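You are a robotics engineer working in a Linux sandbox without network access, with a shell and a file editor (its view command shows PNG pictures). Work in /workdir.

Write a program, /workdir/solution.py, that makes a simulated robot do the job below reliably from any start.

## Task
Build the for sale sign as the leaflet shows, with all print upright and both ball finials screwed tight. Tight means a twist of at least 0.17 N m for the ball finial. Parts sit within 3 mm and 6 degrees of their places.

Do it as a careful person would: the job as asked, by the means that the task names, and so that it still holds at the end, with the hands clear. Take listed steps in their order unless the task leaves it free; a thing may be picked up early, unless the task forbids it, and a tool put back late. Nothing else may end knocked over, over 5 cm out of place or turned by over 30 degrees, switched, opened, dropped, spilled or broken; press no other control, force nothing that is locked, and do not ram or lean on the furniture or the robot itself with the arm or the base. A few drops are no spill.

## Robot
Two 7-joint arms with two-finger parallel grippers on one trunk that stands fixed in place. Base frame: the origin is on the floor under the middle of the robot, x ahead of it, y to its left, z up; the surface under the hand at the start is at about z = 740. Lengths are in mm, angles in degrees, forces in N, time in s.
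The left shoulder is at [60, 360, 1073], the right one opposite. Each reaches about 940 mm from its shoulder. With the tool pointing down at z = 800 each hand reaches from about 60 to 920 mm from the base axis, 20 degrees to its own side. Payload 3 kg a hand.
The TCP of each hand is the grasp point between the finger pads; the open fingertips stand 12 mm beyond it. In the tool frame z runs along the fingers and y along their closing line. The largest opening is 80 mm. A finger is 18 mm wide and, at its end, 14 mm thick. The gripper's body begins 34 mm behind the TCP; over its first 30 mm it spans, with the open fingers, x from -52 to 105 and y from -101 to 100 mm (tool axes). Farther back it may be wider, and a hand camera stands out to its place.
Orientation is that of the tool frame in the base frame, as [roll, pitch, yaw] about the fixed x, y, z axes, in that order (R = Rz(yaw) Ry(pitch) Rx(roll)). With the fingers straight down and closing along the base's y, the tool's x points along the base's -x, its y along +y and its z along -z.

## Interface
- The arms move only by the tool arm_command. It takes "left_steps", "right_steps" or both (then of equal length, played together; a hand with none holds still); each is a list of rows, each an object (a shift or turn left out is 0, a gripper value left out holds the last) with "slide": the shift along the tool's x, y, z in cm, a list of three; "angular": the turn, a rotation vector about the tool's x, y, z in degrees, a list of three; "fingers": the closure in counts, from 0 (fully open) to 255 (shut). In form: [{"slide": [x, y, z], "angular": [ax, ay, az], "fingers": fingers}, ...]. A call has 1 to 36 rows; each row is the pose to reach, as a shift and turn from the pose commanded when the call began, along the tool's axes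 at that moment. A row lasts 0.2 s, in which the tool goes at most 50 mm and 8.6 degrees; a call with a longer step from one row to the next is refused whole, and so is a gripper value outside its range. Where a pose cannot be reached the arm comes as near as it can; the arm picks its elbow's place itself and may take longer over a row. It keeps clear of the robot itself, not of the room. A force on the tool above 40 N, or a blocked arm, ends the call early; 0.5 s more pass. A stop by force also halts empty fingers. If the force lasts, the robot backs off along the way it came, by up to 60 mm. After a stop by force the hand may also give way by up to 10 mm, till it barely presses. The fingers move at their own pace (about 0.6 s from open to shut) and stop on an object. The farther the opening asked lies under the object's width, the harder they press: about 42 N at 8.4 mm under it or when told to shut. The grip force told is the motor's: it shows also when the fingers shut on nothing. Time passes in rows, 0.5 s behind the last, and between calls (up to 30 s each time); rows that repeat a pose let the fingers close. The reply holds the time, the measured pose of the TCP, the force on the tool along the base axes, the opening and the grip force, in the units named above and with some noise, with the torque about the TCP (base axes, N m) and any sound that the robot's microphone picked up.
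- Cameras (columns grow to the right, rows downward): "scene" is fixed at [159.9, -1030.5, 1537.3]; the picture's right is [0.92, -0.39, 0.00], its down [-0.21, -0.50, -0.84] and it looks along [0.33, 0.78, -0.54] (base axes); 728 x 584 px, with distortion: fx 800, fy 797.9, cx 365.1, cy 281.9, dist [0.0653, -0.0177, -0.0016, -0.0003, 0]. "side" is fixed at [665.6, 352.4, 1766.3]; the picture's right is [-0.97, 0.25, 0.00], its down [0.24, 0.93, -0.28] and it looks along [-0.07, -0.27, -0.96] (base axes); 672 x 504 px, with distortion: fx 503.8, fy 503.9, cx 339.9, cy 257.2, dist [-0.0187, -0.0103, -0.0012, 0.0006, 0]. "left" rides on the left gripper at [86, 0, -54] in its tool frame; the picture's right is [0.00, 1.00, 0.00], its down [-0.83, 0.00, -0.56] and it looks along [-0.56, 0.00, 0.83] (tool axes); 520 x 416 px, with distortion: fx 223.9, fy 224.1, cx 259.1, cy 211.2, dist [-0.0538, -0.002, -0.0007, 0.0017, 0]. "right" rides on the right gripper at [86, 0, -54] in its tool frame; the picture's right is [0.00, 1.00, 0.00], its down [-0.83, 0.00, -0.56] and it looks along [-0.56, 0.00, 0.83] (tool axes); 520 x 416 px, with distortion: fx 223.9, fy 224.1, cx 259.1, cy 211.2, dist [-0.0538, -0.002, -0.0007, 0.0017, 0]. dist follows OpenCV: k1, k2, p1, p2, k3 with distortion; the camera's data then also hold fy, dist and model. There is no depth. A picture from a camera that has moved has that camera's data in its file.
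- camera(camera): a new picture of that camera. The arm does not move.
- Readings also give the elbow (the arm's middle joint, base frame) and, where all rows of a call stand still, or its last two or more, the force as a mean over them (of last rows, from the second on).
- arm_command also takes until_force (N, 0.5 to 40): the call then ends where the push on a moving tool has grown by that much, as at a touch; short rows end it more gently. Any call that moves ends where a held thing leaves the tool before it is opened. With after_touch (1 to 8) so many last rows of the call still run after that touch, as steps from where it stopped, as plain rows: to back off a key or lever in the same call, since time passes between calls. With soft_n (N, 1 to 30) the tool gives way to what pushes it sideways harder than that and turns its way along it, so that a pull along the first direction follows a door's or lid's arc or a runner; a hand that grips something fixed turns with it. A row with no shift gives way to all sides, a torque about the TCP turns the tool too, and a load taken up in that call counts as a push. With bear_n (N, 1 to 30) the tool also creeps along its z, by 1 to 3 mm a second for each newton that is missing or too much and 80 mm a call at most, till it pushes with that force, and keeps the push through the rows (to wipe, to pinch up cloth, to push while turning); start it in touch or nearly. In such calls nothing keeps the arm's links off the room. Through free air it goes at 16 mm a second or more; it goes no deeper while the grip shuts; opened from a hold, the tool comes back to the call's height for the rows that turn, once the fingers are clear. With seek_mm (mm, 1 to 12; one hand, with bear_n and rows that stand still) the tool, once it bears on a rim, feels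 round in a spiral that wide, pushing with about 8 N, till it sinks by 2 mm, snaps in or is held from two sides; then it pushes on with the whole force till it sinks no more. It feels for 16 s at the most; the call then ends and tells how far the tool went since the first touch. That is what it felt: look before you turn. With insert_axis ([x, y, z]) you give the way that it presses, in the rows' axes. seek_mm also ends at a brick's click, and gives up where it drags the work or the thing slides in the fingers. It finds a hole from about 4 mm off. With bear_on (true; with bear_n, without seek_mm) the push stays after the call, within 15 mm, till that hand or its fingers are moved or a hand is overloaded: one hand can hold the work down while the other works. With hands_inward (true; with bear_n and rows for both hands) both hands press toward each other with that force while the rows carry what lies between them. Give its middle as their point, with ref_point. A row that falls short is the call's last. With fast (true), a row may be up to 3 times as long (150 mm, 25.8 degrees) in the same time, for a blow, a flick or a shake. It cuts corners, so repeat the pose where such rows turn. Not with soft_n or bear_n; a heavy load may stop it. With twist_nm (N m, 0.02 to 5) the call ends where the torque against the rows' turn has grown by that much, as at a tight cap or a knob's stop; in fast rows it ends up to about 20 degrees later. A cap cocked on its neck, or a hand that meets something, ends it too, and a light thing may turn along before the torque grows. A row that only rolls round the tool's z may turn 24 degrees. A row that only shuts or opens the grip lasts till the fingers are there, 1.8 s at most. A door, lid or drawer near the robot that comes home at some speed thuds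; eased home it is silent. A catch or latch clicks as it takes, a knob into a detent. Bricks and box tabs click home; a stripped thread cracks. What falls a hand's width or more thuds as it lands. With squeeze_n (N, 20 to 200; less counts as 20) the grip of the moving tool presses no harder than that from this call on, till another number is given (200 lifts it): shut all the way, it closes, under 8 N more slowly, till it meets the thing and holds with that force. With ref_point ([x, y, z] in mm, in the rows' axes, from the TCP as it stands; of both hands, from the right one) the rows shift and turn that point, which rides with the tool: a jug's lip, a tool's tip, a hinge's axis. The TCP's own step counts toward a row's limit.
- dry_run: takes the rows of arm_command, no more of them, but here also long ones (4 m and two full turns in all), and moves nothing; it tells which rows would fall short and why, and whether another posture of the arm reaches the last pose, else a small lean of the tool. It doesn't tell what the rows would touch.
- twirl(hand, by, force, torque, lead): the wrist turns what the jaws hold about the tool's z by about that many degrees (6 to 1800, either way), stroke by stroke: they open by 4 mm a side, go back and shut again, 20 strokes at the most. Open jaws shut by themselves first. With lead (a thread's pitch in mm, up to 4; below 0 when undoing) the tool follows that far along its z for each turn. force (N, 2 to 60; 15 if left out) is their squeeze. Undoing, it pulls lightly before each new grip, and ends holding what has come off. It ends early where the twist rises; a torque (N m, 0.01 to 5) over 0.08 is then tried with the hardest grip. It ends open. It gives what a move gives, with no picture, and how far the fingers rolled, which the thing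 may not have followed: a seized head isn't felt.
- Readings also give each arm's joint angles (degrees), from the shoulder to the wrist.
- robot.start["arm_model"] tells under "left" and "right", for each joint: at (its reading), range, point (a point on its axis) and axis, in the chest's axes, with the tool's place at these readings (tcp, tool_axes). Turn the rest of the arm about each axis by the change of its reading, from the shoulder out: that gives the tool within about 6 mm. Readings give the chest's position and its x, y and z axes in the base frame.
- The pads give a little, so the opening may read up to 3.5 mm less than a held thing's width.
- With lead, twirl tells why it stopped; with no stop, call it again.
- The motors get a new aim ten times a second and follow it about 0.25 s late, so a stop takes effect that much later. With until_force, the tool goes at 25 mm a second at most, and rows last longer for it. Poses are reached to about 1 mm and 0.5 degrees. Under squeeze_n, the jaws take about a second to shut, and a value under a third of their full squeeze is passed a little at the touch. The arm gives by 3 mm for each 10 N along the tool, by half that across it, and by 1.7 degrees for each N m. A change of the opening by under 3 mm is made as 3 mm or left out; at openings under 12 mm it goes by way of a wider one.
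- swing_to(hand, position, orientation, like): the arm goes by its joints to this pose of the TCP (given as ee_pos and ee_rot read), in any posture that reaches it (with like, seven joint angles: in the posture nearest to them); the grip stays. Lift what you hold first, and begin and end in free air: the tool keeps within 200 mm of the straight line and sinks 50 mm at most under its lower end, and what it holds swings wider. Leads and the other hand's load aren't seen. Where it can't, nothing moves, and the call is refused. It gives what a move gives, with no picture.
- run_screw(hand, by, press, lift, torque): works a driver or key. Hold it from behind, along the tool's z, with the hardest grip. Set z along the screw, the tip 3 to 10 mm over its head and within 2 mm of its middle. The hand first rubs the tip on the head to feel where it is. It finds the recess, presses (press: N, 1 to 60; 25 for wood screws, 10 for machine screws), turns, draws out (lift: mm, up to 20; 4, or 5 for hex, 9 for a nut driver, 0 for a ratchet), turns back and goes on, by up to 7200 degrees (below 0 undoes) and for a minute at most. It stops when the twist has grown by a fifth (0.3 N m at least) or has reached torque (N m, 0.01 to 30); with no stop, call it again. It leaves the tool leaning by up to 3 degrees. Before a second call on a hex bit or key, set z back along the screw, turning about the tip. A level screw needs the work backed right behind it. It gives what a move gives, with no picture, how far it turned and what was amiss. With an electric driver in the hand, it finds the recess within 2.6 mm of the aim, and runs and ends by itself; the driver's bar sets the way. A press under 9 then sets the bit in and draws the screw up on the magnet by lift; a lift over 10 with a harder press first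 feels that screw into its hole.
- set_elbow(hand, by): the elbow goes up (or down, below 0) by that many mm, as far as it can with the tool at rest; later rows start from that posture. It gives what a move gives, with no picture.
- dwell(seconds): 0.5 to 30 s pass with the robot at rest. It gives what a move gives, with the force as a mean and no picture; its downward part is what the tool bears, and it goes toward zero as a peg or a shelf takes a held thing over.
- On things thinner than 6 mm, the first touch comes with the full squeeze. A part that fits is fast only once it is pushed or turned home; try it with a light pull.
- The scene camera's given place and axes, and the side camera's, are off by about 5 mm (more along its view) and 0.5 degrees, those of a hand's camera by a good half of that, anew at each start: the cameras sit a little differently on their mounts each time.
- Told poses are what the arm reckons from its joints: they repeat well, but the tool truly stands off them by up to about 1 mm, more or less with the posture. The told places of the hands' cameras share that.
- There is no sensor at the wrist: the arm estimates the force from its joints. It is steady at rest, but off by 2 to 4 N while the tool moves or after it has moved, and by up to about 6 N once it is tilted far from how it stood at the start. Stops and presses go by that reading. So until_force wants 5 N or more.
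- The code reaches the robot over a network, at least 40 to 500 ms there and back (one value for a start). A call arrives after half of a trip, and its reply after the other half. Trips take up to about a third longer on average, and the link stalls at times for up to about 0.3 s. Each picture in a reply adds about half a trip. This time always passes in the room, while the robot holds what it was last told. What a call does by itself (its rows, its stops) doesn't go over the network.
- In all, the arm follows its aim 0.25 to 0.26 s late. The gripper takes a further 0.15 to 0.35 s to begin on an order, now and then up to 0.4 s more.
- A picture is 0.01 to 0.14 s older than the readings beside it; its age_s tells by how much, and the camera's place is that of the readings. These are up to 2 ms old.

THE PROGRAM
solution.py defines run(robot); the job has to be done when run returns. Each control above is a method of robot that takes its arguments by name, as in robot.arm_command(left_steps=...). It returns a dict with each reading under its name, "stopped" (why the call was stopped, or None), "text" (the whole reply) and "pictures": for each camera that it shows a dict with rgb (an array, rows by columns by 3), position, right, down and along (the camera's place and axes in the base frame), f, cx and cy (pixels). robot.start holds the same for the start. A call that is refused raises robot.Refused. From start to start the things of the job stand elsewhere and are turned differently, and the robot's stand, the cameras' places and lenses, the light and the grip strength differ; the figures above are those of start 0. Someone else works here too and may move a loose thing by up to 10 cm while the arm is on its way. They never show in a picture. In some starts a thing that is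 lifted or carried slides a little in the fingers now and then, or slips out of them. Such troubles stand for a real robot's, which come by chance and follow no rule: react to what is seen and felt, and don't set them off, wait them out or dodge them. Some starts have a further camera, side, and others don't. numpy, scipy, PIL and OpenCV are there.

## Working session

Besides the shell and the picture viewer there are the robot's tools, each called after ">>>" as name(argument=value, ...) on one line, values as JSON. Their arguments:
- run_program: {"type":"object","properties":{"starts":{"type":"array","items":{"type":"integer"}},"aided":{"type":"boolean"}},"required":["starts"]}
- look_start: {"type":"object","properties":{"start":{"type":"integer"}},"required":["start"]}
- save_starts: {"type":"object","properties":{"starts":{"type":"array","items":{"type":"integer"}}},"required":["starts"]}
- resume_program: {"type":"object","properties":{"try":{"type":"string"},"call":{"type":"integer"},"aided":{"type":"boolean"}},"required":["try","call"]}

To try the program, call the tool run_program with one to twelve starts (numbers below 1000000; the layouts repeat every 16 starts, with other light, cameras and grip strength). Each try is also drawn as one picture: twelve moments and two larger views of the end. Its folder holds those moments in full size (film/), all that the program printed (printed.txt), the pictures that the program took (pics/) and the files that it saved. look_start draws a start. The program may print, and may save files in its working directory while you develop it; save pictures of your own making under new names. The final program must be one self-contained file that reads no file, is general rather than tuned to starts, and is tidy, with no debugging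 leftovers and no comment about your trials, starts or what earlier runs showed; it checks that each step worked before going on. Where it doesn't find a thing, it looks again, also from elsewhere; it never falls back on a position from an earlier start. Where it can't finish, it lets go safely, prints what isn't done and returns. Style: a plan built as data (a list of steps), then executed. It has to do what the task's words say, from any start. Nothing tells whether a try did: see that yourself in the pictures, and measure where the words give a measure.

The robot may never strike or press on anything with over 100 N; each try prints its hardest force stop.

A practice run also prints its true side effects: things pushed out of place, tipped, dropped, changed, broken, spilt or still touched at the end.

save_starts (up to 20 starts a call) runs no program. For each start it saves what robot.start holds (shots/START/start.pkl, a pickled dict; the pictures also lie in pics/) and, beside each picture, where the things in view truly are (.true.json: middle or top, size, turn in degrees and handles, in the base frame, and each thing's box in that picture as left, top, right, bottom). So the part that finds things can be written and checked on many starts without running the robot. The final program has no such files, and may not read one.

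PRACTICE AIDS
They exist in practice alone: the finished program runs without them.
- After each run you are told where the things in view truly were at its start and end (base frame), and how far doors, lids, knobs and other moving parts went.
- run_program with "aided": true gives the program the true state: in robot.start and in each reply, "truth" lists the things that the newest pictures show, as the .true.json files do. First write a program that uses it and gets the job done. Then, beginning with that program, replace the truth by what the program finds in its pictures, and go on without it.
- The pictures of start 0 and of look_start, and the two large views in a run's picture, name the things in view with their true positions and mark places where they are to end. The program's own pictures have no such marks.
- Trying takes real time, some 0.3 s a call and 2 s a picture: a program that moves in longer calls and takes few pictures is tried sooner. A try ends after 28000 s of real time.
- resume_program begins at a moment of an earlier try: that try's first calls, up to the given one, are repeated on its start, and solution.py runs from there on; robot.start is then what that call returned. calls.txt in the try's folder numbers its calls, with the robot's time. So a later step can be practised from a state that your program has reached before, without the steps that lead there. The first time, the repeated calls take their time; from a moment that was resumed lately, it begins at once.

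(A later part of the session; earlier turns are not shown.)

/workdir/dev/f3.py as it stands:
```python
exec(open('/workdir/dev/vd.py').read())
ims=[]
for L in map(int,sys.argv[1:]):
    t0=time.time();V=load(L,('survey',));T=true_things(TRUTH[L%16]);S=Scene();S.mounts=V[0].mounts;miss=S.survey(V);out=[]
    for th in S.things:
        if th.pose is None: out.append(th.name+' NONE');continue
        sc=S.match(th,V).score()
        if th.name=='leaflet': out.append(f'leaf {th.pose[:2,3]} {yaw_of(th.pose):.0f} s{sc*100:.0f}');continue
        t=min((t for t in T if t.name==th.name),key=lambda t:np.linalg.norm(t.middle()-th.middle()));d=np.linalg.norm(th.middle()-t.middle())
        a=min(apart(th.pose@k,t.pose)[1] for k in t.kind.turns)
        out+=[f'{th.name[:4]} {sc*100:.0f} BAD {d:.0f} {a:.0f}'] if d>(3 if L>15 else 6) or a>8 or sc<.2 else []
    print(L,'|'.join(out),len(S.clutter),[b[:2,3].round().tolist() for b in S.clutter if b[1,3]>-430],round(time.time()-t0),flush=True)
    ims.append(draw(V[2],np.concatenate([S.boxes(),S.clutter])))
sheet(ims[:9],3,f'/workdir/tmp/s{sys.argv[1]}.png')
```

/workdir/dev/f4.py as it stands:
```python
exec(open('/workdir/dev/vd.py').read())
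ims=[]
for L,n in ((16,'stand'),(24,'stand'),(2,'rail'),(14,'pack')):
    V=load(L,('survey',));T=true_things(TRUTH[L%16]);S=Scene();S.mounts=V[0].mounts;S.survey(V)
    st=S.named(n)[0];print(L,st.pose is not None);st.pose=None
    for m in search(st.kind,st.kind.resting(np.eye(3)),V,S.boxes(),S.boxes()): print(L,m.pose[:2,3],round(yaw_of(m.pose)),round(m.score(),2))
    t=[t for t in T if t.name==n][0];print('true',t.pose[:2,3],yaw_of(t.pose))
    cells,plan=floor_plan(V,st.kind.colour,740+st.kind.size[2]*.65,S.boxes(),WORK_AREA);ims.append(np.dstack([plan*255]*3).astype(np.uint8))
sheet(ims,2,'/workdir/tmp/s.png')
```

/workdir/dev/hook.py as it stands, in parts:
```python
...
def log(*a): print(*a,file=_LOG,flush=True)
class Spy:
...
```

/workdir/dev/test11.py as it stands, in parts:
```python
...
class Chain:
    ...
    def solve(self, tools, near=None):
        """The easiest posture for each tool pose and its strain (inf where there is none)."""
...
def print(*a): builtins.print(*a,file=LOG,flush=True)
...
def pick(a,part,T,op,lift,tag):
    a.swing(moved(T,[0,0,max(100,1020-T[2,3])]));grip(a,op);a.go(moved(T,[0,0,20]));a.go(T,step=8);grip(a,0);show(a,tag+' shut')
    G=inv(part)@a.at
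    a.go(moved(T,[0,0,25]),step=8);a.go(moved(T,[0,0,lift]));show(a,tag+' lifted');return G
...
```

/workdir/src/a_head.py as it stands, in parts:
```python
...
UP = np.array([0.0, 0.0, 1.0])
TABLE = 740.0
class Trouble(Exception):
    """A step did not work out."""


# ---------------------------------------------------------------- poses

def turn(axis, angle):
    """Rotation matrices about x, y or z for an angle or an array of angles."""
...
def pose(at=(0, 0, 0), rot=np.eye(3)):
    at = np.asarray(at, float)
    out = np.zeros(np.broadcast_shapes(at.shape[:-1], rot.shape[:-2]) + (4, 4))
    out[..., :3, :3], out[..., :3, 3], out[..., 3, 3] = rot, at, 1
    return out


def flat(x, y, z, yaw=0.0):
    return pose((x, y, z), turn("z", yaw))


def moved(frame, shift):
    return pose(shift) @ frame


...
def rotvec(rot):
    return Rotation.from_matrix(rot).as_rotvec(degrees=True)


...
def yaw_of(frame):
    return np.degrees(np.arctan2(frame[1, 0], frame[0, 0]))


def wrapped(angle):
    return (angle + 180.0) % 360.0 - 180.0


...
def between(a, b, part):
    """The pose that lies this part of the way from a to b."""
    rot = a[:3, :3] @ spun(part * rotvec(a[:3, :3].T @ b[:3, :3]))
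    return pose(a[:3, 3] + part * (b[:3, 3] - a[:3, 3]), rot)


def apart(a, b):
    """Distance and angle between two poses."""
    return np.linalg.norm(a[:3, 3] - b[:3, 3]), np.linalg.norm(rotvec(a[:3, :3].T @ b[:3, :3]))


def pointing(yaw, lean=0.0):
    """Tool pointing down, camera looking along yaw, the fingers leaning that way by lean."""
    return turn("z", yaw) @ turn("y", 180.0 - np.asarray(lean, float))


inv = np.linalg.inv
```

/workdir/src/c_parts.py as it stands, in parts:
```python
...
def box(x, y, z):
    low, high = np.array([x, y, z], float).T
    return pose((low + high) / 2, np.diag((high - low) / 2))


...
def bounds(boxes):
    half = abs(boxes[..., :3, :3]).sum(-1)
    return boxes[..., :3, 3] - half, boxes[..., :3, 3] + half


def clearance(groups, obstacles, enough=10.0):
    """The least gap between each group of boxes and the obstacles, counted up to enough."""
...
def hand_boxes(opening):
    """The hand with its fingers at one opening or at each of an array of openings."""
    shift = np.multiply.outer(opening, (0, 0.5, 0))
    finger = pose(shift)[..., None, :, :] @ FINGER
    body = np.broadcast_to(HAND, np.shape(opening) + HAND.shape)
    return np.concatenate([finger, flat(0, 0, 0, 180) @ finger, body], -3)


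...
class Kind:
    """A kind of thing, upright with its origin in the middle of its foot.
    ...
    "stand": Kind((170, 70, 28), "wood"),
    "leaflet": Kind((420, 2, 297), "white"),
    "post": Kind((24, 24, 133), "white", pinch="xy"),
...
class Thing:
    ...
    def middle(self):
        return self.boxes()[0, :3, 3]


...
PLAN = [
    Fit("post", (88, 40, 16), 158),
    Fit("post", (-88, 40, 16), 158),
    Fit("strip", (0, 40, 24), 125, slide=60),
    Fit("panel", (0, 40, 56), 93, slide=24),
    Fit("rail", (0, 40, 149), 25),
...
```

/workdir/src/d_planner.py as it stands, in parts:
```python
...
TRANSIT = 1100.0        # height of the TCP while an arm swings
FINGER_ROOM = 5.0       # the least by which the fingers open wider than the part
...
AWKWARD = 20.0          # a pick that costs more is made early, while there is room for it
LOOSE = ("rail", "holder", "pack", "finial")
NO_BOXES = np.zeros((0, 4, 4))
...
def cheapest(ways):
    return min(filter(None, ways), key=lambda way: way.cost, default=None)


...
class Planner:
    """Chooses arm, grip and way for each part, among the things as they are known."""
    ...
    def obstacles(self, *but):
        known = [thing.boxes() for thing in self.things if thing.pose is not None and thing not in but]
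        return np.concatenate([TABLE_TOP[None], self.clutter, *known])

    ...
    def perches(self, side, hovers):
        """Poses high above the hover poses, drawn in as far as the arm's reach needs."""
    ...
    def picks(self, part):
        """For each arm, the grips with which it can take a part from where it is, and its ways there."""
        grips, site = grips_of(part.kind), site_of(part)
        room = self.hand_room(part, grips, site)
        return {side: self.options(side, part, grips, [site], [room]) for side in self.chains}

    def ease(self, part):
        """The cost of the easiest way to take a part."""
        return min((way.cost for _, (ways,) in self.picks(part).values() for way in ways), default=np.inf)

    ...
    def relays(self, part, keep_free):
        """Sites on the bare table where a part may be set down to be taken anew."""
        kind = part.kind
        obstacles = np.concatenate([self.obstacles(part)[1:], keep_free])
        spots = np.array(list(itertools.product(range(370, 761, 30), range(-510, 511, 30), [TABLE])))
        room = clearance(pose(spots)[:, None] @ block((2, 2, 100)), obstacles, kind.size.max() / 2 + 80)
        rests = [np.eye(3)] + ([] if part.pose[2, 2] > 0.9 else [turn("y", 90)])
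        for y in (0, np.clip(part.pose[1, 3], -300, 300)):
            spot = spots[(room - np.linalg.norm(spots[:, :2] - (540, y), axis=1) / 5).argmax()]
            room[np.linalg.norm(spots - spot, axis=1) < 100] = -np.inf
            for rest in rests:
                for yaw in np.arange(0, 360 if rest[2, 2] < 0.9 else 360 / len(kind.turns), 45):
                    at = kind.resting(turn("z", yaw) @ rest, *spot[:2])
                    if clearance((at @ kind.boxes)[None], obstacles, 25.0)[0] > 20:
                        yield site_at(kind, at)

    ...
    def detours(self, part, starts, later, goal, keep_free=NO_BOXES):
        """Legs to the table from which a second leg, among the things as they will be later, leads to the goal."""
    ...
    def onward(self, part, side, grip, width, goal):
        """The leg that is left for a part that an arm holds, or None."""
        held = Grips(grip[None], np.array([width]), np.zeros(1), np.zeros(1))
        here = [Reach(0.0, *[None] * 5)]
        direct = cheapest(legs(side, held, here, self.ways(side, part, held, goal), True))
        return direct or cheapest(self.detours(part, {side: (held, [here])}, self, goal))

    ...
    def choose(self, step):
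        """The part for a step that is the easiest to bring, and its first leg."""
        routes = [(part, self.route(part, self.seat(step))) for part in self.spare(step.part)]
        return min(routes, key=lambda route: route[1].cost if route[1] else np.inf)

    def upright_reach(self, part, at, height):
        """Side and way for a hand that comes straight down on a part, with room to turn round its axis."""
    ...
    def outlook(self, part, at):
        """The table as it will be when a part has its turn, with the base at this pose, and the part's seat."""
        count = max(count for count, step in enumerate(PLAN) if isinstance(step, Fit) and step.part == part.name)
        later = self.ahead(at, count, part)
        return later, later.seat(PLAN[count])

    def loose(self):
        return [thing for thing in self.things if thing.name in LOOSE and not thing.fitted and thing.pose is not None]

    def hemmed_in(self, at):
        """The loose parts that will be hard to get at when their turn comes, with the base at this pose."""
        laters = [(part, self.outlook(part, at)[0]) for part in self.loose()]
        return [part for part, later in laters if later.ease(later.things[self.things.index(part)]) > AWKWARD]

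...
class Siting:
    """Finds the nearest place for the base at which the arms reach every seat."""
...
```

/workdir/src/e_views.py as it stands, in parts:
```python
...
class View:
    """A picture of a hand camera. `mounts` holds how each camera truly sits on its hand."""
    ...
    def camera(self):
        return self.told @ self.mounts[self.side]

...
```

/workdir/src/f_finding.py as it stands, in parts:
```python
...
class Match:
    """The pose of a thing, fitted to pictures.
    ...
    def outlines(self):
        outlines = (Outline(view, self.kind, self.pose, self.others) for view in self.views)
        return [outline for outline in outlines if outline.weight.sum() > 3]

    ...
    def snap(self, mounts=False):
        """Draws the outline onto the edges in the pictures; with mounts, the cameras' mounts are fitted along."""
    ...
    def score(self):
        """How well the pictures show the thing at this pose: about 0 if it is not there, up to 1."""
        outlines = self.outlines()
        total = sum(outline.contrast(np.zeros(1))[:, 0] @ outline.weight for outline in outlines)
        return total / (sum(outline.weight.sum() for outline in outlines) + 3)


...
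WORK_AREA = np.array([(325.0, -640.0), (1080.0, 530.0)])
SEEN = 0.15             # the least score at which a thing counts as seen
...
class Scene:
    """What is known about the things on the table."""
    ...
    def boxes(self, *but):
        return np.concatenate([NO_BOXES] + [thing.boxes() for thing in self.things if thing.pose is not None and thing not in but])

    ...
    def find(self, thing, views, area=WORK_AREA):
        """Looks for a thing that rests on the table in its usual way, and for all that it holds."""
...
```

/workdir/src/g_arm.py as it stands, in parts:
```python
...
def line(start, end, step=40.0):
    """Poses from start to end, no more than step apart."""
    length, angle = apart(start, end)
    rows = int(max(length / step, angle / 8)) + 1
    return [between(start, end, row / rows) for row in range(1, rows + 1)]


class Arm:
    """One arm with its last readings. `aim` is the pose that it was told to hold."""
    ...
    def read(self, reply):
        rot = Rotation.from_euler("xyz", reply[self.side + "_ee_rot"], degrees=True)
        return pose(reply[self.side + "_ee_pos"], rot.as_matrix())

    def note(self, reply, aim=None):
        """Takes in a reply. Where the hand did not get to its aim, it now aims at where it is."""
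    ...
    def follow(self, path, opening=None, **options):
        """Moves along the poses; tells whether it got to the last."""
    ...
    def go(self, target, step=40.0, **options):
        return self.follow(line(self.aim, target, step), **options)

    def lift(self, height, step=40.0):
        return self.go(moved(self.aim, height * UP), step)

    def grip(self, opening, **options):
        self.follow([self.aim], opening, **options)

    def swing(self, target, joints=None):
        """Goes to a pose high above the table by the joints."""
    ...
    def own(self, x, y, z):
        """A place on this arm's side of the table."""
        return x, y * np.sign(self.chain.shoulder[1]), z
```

```bash
cd /workdir && sed -i "s/for L,n in .*/for L,n in ((2,'pack'),):/" dev/f4.py && cat >> dev/f4.py <<'EOF'
print([(t.name,t.pose[:2,3]) for t in S.things if t.pose is not None and t.name in LOOSE])
EOF
OMP_NUM_THREADS=1 python3 dev/f4.py
```

```text
2 True
2 [ 912.4 -244.8] 2 0.51
2 [752.3   4.9] 48 0.51
2 [ 956.8 -243.4] -1 0.39
2 [ 971.1 -219.9] 53 0.35
true [752.   6.] -132.0
[('rail', array([451.1, -86.1])), ('finial', array([ 344.4, -361.3])), ('finial', array([ 581. , -429.8])), ('holder', array([ 453.6, -297.1]))]
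```

```bash
cd /workdir && python3 - <<'EOF'
p='/workdir/src/c_parts.py';s=open(p).read()
s=s.replace('''Kind((420, 2, 297), "white"),''','''Kind((420, 2, 297), "white", extra=[box((-210, 210), (-145, -1), (0, 297))]),''')
open(p,'w').write(s)
p='/workdir/src/d_planner.py';s=open(p).read()
s=s.replace("range(370, 761, 30), range(-510, 511, 30)","range(400, 761, 30), range(-450, 451, 30)")
open(p,'w').write(s)
p='/workdir/src/f_finding.py';s=open(p).read()
s+='''
    def strays(self, view, *but):
        """The loose things and holders that a view should show, and does not."""
        found = []
        for thing in self.things:
            if thing.pose is not None and not thing.fitted and not thing.holder and thing not in but and thing.name != "leaflet":
                match = self.match(thing, [view], play=(2, 2, 0, 0, 0, 0))
                near = np.linalg.norm(thing.middle() - view.camera()[:3, 3]) < 560
                if near and any(outline.share > 0.5 for outline in match.outlines()) and match.slide().score() < SEEN:
                    found.append(thing)
        return found

    def refine(self, thing, views, play=6.0):
        """The best match for a thing near the place at which it is known to be."""
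        about = pose(thing.middle())
        flips = (0, 180) if thing.kind.round and thing.pose[2, 2] < 0.5 else (0,)
        twist = 0 if thing.kind.round and len(flips) == 1 else min(12, 60 * play / thing.kind.size.max())
        matches = [self.match(thing, views, about @ flat(0, 0, 0, flip) @ inv(about) @ thing.pose, play=(play, play, 0, 0, 0, twist))
                   for flip in flips]
        return max((match.slide().snap() for match in matches), key=Match.score)
'''
open(p,'w').write(s)
EOF
cat > src/h_builder.py <<'EOF'


# ---------------------------------------------------------------- doing the work

PARK = (380, 520, TRANSIT)
# Poses for looking over the table, for the left arm: x, y, z, yaw and lean.
SURVEY = [(440, 420, 1110, 0, 0), (660, 430, 1110, 0, 0), (660, 170, 1110, 0, 0), (440, 100, 1110, 0, 0),
          (720, 110, 1100, 180, -25), (770, 380, 1100, 180, -25)]
SECOND_SURVEY = [(480, 300, 1080, 0, -30), (540, 20, 1080, 0, -30), (620, 60, 1080, 180, -10), (830, 240, 1090, 180, -35),
                 (620, 440, 1080, 180, -10)]
TIGHT = 0.25            # N m
ATTEMPTS = 6


class Builder:
    """Carries out the plan, looking before and after each move of a part."""

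    def __init__(self, robot):
        self.robot, self.scene = robot, Scene()
        self.arms = {side: Arm(robot, side) for side in ("left", "right")}
        self.planner = Planner({side: arm.chain for side, arm in self.arms.items()}, self.scene.things, NO_BOXES)
        self.awkward = []       # parts that are to be set within easy reach as soon as that can be done
        self.held = self.grip = None    # the part in a hand, and the tool's pose in the frame of that part

    # ---- getting about

    def rise(self, arm):
        """Takes a hand straight up out of the work."""
        if arm.aim[2, 3] < TRANSIT - 25:
            load = [arm.aim @ hand_boxes(0)] + ([arm.aim @ inv(self.grip) @ self.held.kind.boxes] if self.held else [])
            sky = self.planner.sky() if self.scene.base.pose is not None else TABLE
            hover = moved(arm.aim, UP * max(sky - bounds(np.concatenate(load))[0][:, 2].min(), 0))
            perch = self.planner.perches(arm.side, hover[None])[0]
            arm.follow(line(arm.aim, hover) + line(hover, perch))

    def park(self, arm):
        home = pose(arm.own(*PARK), pointing(0))
        if apart(arm.at, home)[0] > 20:
            self.rise(arm)
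            arm.swing(home)

    def use(self, side):
        """One arm, with the other out of its way."""
        for arm in self.arms.values():
            if arm.side != side:
                self.park(arm)
        return self.arms[side]

    def travel(self, arm, reach):
        self.rise(arm)
        if not arm.swing(reach.perch, reach.joints):
            raise Trouble(f"the {arm.side} arm cannot swing to its place")

    def widest(self, part, tool, openings):
        """The first of these openings at which the fingers touch nothing."""
        gaps = clearance(tool @ hand_boxes(np.minimum(openings, 80))[:, :6], self.planner.obstacles(part)[1:])
        return min(80, next((opening for opening, gap in zip(openings, gaps) if gap > 2), openings[-1]))

    # ---- looking

    def look(self, arm):
        if self.held:
            self.held.pose = arm.at @ inv(self.grip)
        picture = self.robot.camera(camera=arm.side)["pictures"][arm.side]
        return View(picture, arm.side, arm.at, arm.opening, self.scene.mounts, self.scene.boxes())

    def tour(self, stations):
        views = []
        for side in ("right", "left"):
            arm = self.use(side)
            self.rise(arm)
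            views += [self.look(arm) for x, y, z, yaw, lean in stations if arm.swing(pose(arm.own(x, y, z), pointing(yaw, lean)))]
        return views

    def circle(self, arm, point, height=330.0):
        """Views of a point from several sides."""
        yaws, leans = np.array(list(itertools.product(range(0, 360, 30), (0, -20)))).T
        tools = pose(rot=pointing(yaws, leans))
        sight = tools[:, :3, :3] @ turn("y", -27)[:, 2]
        tools[:, :3, 3] = point - sight * ((height + 60) / -sight[:, 2:]) - tools[:, :3, :3] @ (86, 0, -54)
        joints, cost = arm.chain.solve(tools)
        cost[clearance(tools[:, None] @ hand_boxes(80), self.planner.obstacles(self.held), 50.0) < 50] = np.inf
        views = []
        self.rise(arm)
        while len(views) < 3 and cost.min() < 10:
            best = cost.argmin()
            cost[abs(wrapped(yaws - yaws[best])) < 70] = np.inf
            if arm.swing(tools[best], joints[best]):
                views.append(self.look(arm))
        return views

    def survey(self):
        """Finds all things, and how the cameras sit on the hands."""
        views = self.tour(SURVEY)
        if self.scene.survey(views):
            views += self.tour(SECOND_SURVEY)
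        missing = self.scene.survey(views)
        if missing:
            raise Trouble("not found: " + ", ".join(thing.name for thing in missing))
        self.planner.clutter, base = self.scene.clutter, self.scene.base
        for side in self.arms:
            views += self.circle(self.use(side), base.middle(), 290.0)
        base.pose = self.scene.match(base, views).snap(True).pose

    def watch(self, arm):
        """A view from where the hand is, after making sure that the things in it are where they were."""
        view = self.look(arm)
        strays = self.scene.strays(view, self.held)
        log('   strays',[t.name for t in strays]) if strays else None  #DEV
        if any([self.relocate(arm, thing) for thing in strays]):
            raise Trouble("something has been moved")
        if strays:
            raise Trouble("a second look was needed")
        return view

    def relocate(self, arm, thing):
        """Looks for a thing round its last place, then all over the table. Tells whether it has moved."""
        last = thing.middle()
        area = np.clip(last[:2] + np.outer((-1, 1), (1, 1)) * (150 + thing.kind.size.max() / 2), *WORK_AREA)
        views = self.circle(arm, last)
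        if not self.scene.find(thing, views, area) and (self.held or not self.scene.find(thing, views + self.tour(SURVEY))):
            raise Lost(f"the {thing.name} is not to be found")
        log('   relocated',thing.name,last,thing.middle())  #DEV
        return np.linalg.norm(thing.middle() - last) > 5

    # ---- picking and placing

    def take(self, part, leg):
        """Picks a part up."""
        arm, reach = self.use(leg.side), leg.pick
        self.travel(arm, reach)
        views = [self.watch(arm)]
        above = moved(reach.tool, 70 * UP)
        arm.follow(line(arm.aim, reach.hover) + line(reach.hover, above), self.widest(part, above, [80, 60, 40, leg.width + 8]))
        views.append(self.watch(arm))
        match = self.scene.refine(part, views[-1:])
        log('   refine',part.name,(match.pose-part.pose)[:3,3],round(apart(match.pose,part.pose)[1],1),'s',round(match.score(),2),round(match.agreement,2))  #DEV
        if match.score() < SEEN:
            self.relocate(arm, part.holder or part)
            raise Trouble(f"the {part.name} is not where it was")
        shift, part.pose = match.pose @ inv(part.pose), match.pose
        tool = shift @ reach.tool
        if np.greater(apart(tool, reach.tool), (4, 8)).any():
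            raise Trouble(f"the {part.name} lies otherwise than it seemed")
        arm.grip(self.widest(part, tool, leg.width + np.array([24, 16, 10, FINGER_ROOM])))
        arm.go(moved(tool, 25 * UP))
        arm.go(tool, 5, until_force=8)
        if apart(arm.at, tool)[0] > 2.5:
            arm.lift(40, 10)
            raise Trouble(f"the fingers met something beside the {part.name}")
        arm.grip(0)
        slip = (inv(tool) @ arm.at)[:3, 3] * (1, 0, 1)
        self.held, self.grip, self.width = part, inv(shift @ reach.part) @ tool @ pose(slip), leg.width
        log('   held',self.in_hand(arm,self.look(arm)))  #DEV
        arm.lift(part.depth + 6, 6)
        part.holder, part.depth = None, 0.0
        self.check_hold(arm)
        self.rise(arm)
        self.check_hold(arm)

    def check_hold(self, arm):
        if not -3.6 < arm.opening - self.width < 1.5:
            part, self.held = self.held, None
            raise Lost(f"the {part.name} is not in the fingers")

    def in_hand(self, arm, view):
        match = self.scene.match(self.held, [view], play=(4, 0, 4, 0, 4, 0), pivot=arm.at).slide().snap()
        d = inv(arm.at) @ match.pose @ self.grip  #DEV
        return d[:3, 3], rotvec(d[:3, :3]), round(match.score(), 2), round(match.agreement, 2)

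    def release(self, arm):
        part, self.held = self.held, None
        part.pose = arm.at @ inv(self.grip)
        arm.grip(self.widest(part, arm.at, self.width + np.array([14, 9, FINGER_ROOM])))
        arm.lift(30, 10)

    def set_down(self, arm, reach):
        """Stands the held part on the table."""
        part = self.held
        self.travel(arm, reach)
        self.check_hold(arm)
        self.watch(arm)
        tool = reach.part @ self.grip
        arm.follow(line(arm.aim, reach.hover) + line(reach.hover, moved(tool, 15 * UP)))
        self.check_hold(arm)
        arm.go(moved(tool, -5 * UP), 3, until_force=5)
        self.release(arm)
        part.pose = reach.part

    def insert(self, arm, reach, step):
        """Lowers the held part into its seat and lets go of it."""
        part, base = self.held, self.scene.base
        seat, slide = inv(base.pose) @ reach.part, (reach.tool @ inv(self.grip) - reach.part)[2, 3]
        slide = slide if slide > 0.9 and step.slide else 0.0
        self.travel(arm, reach)
        self.check_hold(arm)
        views = [self.watch(arm)]
        for height in (max(step.depth, slide) + 25, max(step.depth + 4, slide)):
            match = self.scene.refine(base, views[-2:], 4.0)
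            log('   base',(match.pose-base.pose)[:2,3],round(wrapped(yaw_of(match.pose)-yaw_of(base.pose)),2),'s',round(match.score(),2),round(match.agreement,2),'inhand',self.in_hand(arm,views[-1]))  #DEV
            base.pose = match.pose
            tool = base.pose @ seat @ self.grip
            way = [reach.hover] if len(views) == 1 and reach.hover[2, 3] > tool[2, 3] + height else []
            for target in way + [moved(tool, height * UP)]:
                arm.go(target, 40 if len(views) == 1 else 10)
            self.check_hold(arm)
            views += [self.look(arm)] if len(views) == 1 else []
        arm.settle()
        for _ in range(4):
            arm.lift(tool[2, 3] + (slide or -3) - arm.aim[2, 3], 5, until_force=6)
            left = arm.at[2, 3] - tool[2, 3]
            log('   left',round(left,1),'of',step.depth,'slide',round(slide,1),(arm.at-tool)[:2,3])  #DEV
            if left < slide + 2:
                break
            if abs(left - step.depth) > 4:
                arm.lift(step.depth + 10 - left, 10)
                raise Trouble(f"the {part.name} sticks {left:.0f} mm above its seat")
            arm.seek()
        else:
            arm.lift(15, 10)
            raise Trouble(f"the {part.name} does not go in")
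        self.release(arm)
        part.pose, part.fitted = base.pose @ seat, True

    def confirm(self, arm, part):
        """Makes sure that a part sits in its seat."""
        arm.lift(40)
        view = self.look(arm)
        match = self.scene.match(part, [view], play=(0, 0, 8, 0, 0, 0)).slide().snap()
        log('   confirm',part.name,round((match.pose-part.pose)[2,3],1),'s',round(match.score(),2),round(match.agreement,2))  #DEV

    def carry(self, part, leg, step):
        """Takes a part along one leg of its way."""
        arm = self.arms[leg.side]
        self.take(part, leg)
        for attempt in range(ATTEMPTS):
            try:
                if leg.final:
                    self.insert(arm, leg.place, step)
                    return self.confirm(arm, part)
                return self.set_down(arm, leg.place)
            except Lost:
                raise
            except Trouble as trouble:
                log('TROUBLE',trouble)  #DEV
                if leg.final:
                    leg = self.planner.onward(part, leg.side, self.grip, self.width, self.planner.seat(step)) or leg
        raise Lost(f"the {part.name} cannot be placed")

    def fetch(self, part, leg):
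        """Slides a lying part nearer."""
        arm = self.use(leg.side)
        self.travel(arm, leg.pick)
        self.watch(arm)
        arm.follow(line(arm.aim, leg.pick.hover) + line(leg.pick.hover, moved(leg.pick.tool, 25 * UP)), 50)
        if arm.go(leg.pick.tool, 5, until_force=8):
            arm.grip(0)
            arm.go(leg.place.tool, 6, until_force=10)
            arm.grip(50)
        arm.lift(30, 10)
        self.relocate(arm, part)

    def make_room(self, at, keep_free=NO_BOXES):
        """Brings the awkward parts to the open table, as far as they can be got at now."""
        for part in list(self.awkward):
            for _ in range(ATTEMPTS):
                if part.fitted or part not in self.awkward:
                    break
                bearable = AWKWARD if self.planner.done < 2 and not len(keep_free) else 3 * AWKWARD
                ways = self.planner.detours(part, self.planner.picks(part), *self.planner.outlook(part, at), keep_free)
                leg = cheapest(ways) if self.planner.ease(part) < bearable else None
                pull = None if leg else self.planner.fetch(part)
                try:
                    if leg:
                        log('CLEAR',part.name,leg.side,round(leg.cost))  #DEV
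                        self.carry(part, leg, None)
                        self.awkward.remove(part)
                    elif pull and pull.cost < 30:
                        log('FETCH',part.name)  #DEV
                        self.fetch(part, pull)
                    else:
                        break
                except Lost:
                    raise
                except Trouble as trouble:
                    log('TROUBLE',trouble)  #DEV

    def haul(self, goal):
        """Slides the base to a pose by its two rods."""
        base, hauls = self.scene.base, self.planner.hauls(goal)
        if not hauls:
            return
        arms = list(self.arms.values())
        for arm in arms:
            self.park(arm)
        for arm in arms:
            self.travel(arm, hauls[arm.side])
            view = self.watch(arm)
        start = self.scene.refine(base, [view]).pose
        grips = [inv(base.pose) @ hauls[arm.side].tool for arm in arms]
        together(arms, [[between(arm.aim, hauls[arm.side].hover, part) for part in np.linspace(0.1, 1, 10)] for arm in arms], 40)
        together(arms, [line(arm.aim, start @ grip, 8)[-8:] for arm, grip in zip(arms, grips)])
        for arm in arms:
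            arm.grip(0)
        if all(4 < arm.opening < 10 for arm in arms):
            together(arms, [[between(start, goal, part) @ grip for part in np.linspace(0, 1, 36)] for grip in grips])
        base.pose = arms[0].at @ inv(grips[0])
        base.pose = flat(*base.pose[:2, 3], TABLE, yaw_of(base.pose))
        for arm in arms:
            arm.grip(40)
        together(arms, [[moved(arm.aim, UP * height) for height in np.linspace(15, 150, 10)] for arm in arms])
        base.pose = self.scene.refine(base, self.circle(self.use("right"), base.middle()), 15.0).pose

    def arrange(self):
        """Sets the base where the arms reach all of its seats."""
        base = self.scene.base
        goal, hauls = Siting(self.planner).best()
        self.awkward = self.planner.hemmed_in(goal)
        log('SITE',(goal-base.pose)[:2,3],wrapped(yaw_of(goal)-yaw_of(base.pose)),[p.name for p in self.awkward])  #DEV
        if hauls:
            sweep = self.planner.sweep(goal)
            self.awkward += [part for part in self.planner.loose()
                             if part not in self.awkward and clearance(part.boxes()[None], sweep, 20.0)[0] < 15]
            self.make_room(goal, sweep)
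            self.haul(goal)

    def fit(self, step):
        """Brings a part to its seat."""
        for attempt in range(2 * ATTEMPTS):
            part, leg = self.planner.choose(step)
            if not leg:
                raise Lost(f"no arm has a way to bring the {step.part}")
            log('LEG',part.name,leg.side,round(leg.cost),'w',leg.width,'final',leg.final,(inv(leg.pick.part)@leg.pick.tool)[:3,3],'tilt',[round(np.degrees(np.arccos(-r.tool[2,2].clip(-1,1)))*np.sign(r.tool[2,0]+1e-3)) for r in(leg.pick,leg.place)])  #DEV
            try:
                self.carry(part, leg, step)
            except Lost:
                raise
            except Trouble as trouble:
                log('TROUBLE',trouble)  #DEV
            if part.fitted:
                self.last = part
                return
        raise Lost(f"the {step.part} could not be fitted")

    def screw(self, step):
        """Turns the finial that was just set on down its rod till it is tight."""
        part, base = self.last, self.scene.base
        side, reach = self.planner.upright_reach(part, part.pose, 14)
        arm = self.use(side)
        self.travel(arm, reach)
        arm.follow(line(arm.aim, reach.hover), 45)
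        arm.go(reach.tool, 8)
        for _ in range(6):
            reply = self.robot.twirl(hand=side, by=1800, force=20, torque=TIGHT, lead=1.25)
            arm.note(reply)
            if "rose to the torque" in reply["text"]:
                break
        log('   screwed',(arm.at-reach.tool)[:3,3])  #DEV
        arm.grip(45)
        arm.lift(45, 10)
        part.pose = base.pose @ pose(step.seat)

    def build(self):
        self.survey()
        self.arrange()
        for self.planner.done, step in enumerate(PLAN):
            self.make_room(self.scene.base.pose)
            (self.fit if isinstance(step, Fit) else self.screw)(step)
        self.planner.done = len(PLAN)

    def finish(self):
        for arm in self.arms.values():
            self.park(arm)


def run(robot):
    robot = Spy(robot)  #DEV
    builder = Builder(robot)
    try:
        builder.build()
    except Trouble as trouble:
        print(f"Stopped: {trouble}. Not done: " + ", ".join(step.part for step in PLAN[builder.planner.done:]))
    builder.finish()
EOF
python3 - <<'EOF'
p='/workdir/src/g_arm.py';s=open(p).read()
s=s.replace('''    def lift(self, height, step=40.0):
        return self.go(moved(self.aim, height * UP), step)
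''','''    def lift(self, height, step=40.0, **options):
        return self.go(moved(self.aim, height * UP), step, **options)

    def settle(self):
        """Takes out what the hand stands off its aim, sideways."""
        error = (self.aim - self.at)[:3, 3] * (1, 1, 0)
        if np.linalg.norm(error) > 0.5:
            self.go(moved(self.aim, error))

    def seek(self, width=3):
        """Feels round for a hole under the held part."""
        rows = self.rows([self.aim] * 2)
        self.note(self.robot.arm_command(**{self.side + "_steps": rows}, bear_n=8, seek_mm=width,
                                         insert_axis=(-self.aim[2, :3]).tolist()))
''')
s+='''

def together(arms, paths, opening=None):
    """Moves both arms at once along paths of equal length; tells whether they got to the ends."""
    reply = arms[0].robot.arm_command(**{arm.side + "_steps": arm.rows(path, opening) for arm, path in zip(arms, paths)})
    return all([arm.note(reply, path[-1]) for arm, path in zip(arms, paths)])
'''
open(p,'w').write(s)
p='/workdir/src/a_head.py';s=open(p).read()
s=s.replace('''    """A step did not work out."""
''','''    """A step did not work out."""


class Lost(Trouble):
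    """The work cannot go on."""
''')
open(p,'w').write(s)
p='/workdir/src/h_builder.py';s=open(p).read()
s=s.replace("together(arms, [line(arm.aim, start @ grip, 8)[-8:] for arm, grip in zip(arms, grips)])","together(arms, [[between(arm.aim, start @ grip, part) for part in np.linspace(0.1, 1, 10)] for arm, grip in zip(arms, grips)])")
open(p,'w').write(s)
EOF
dev/build.sh hook.py; python3 -c "import pyflakes" 2>&1 | head -1
```

```text
1682 solution.py
Traceback (most recent call last):
```

```bash
cd /workdir && ls && wc -l src/*.py && cat dev/build.sh && cat dev/hook.py
```

```text
__pycache__
dev
pics
runs
shots
solution.py
src
start0
tmp
   99 src/a_head.py
   74 src/b_kin.py
  198 src/c_parts.py
  430 src/d_planner.py
   87 src/e_views.py
  293 src/f_finding.py
   90 src/g_arm.py
  383 src/h_builder.py
 1654 total
#!/bin/bash
# build.sh [dev files...]
cd /workdir; cat src/*.py > solution.py; for f in "$@"; do cat dev/$f >> solution.py; done; python3 -m py_compile solution.py; wc -l solution.py


# ================= dev hook
import pickle as _pk, time as _tm
np.set_printoptions(suppress=True,linewidth=220,precision=1)
_LOG=open('log.txt','w')
def log(*a): print(*a,file=_LOG,flush=True)
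class Spy:
    def __init__(s,robot): s.r=robot;s.start=robot.start;s.Refused=robot.Refused;s.n=0;s.last=robot.start;s.f=open('pics.pkl','wb')
    def __getattr__(s,name):
        def call(**kw):
            try: r=getattr(s.r,name)(**kw)
            except s.Refused as e: log('  REFUSED',name,str(e)[:300]);raise
            s.n+=1
            if name=='camera':
                c=dict(r['pictures'][kw['camera']]);c.update(side=kw['camera'],n=s.n,truth=r.get('truth'),last={k:v for k,v in s.last.items() if k.startswith(('left_','right_','time'))})
                _pk.dump(c,s.f);s.f.flush();log(f'  #{s.n} camera {kw["camera"]}');return r
            if name=='dry_run': return r
            s.last=r
            skip=('left_','right_','chest','time','left joints','right joints','stops so far','truth')
            txt=' | '.join(l[:200] for l in r['text'].split('\n') if l and not l.startswith(skip)).replace("the force on the tool changed by as much as was asked; the commanded pose now lies on the row's line, as far along as the tool got",'TOUCH')
            for side in [kw['hand']] if 'hand' in kw else [k[:-6] for k in kw if k.endswith('_steps')] or ['left','right']:
                opt={k:v for k,v in kw.items() if k not in('hand','position','orientation','like','insert_axis') and not k.endswith('_steps')}
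                st=kw.get(side+'_steps',[])
                if st and 'fingers' in st[-1]: opt['f']=round(80-st[-1]['fingers']/255*80)
                log(f'  #{s.n} {r["time"]:.0f}s {name[:5]} {side[0]} n{len(st)}',r[side+'_ee_pos'],'F',r[side+'_wrist_force'],'o',r[side+'_opening'],opt or '',txt)
            return r
        return call
```

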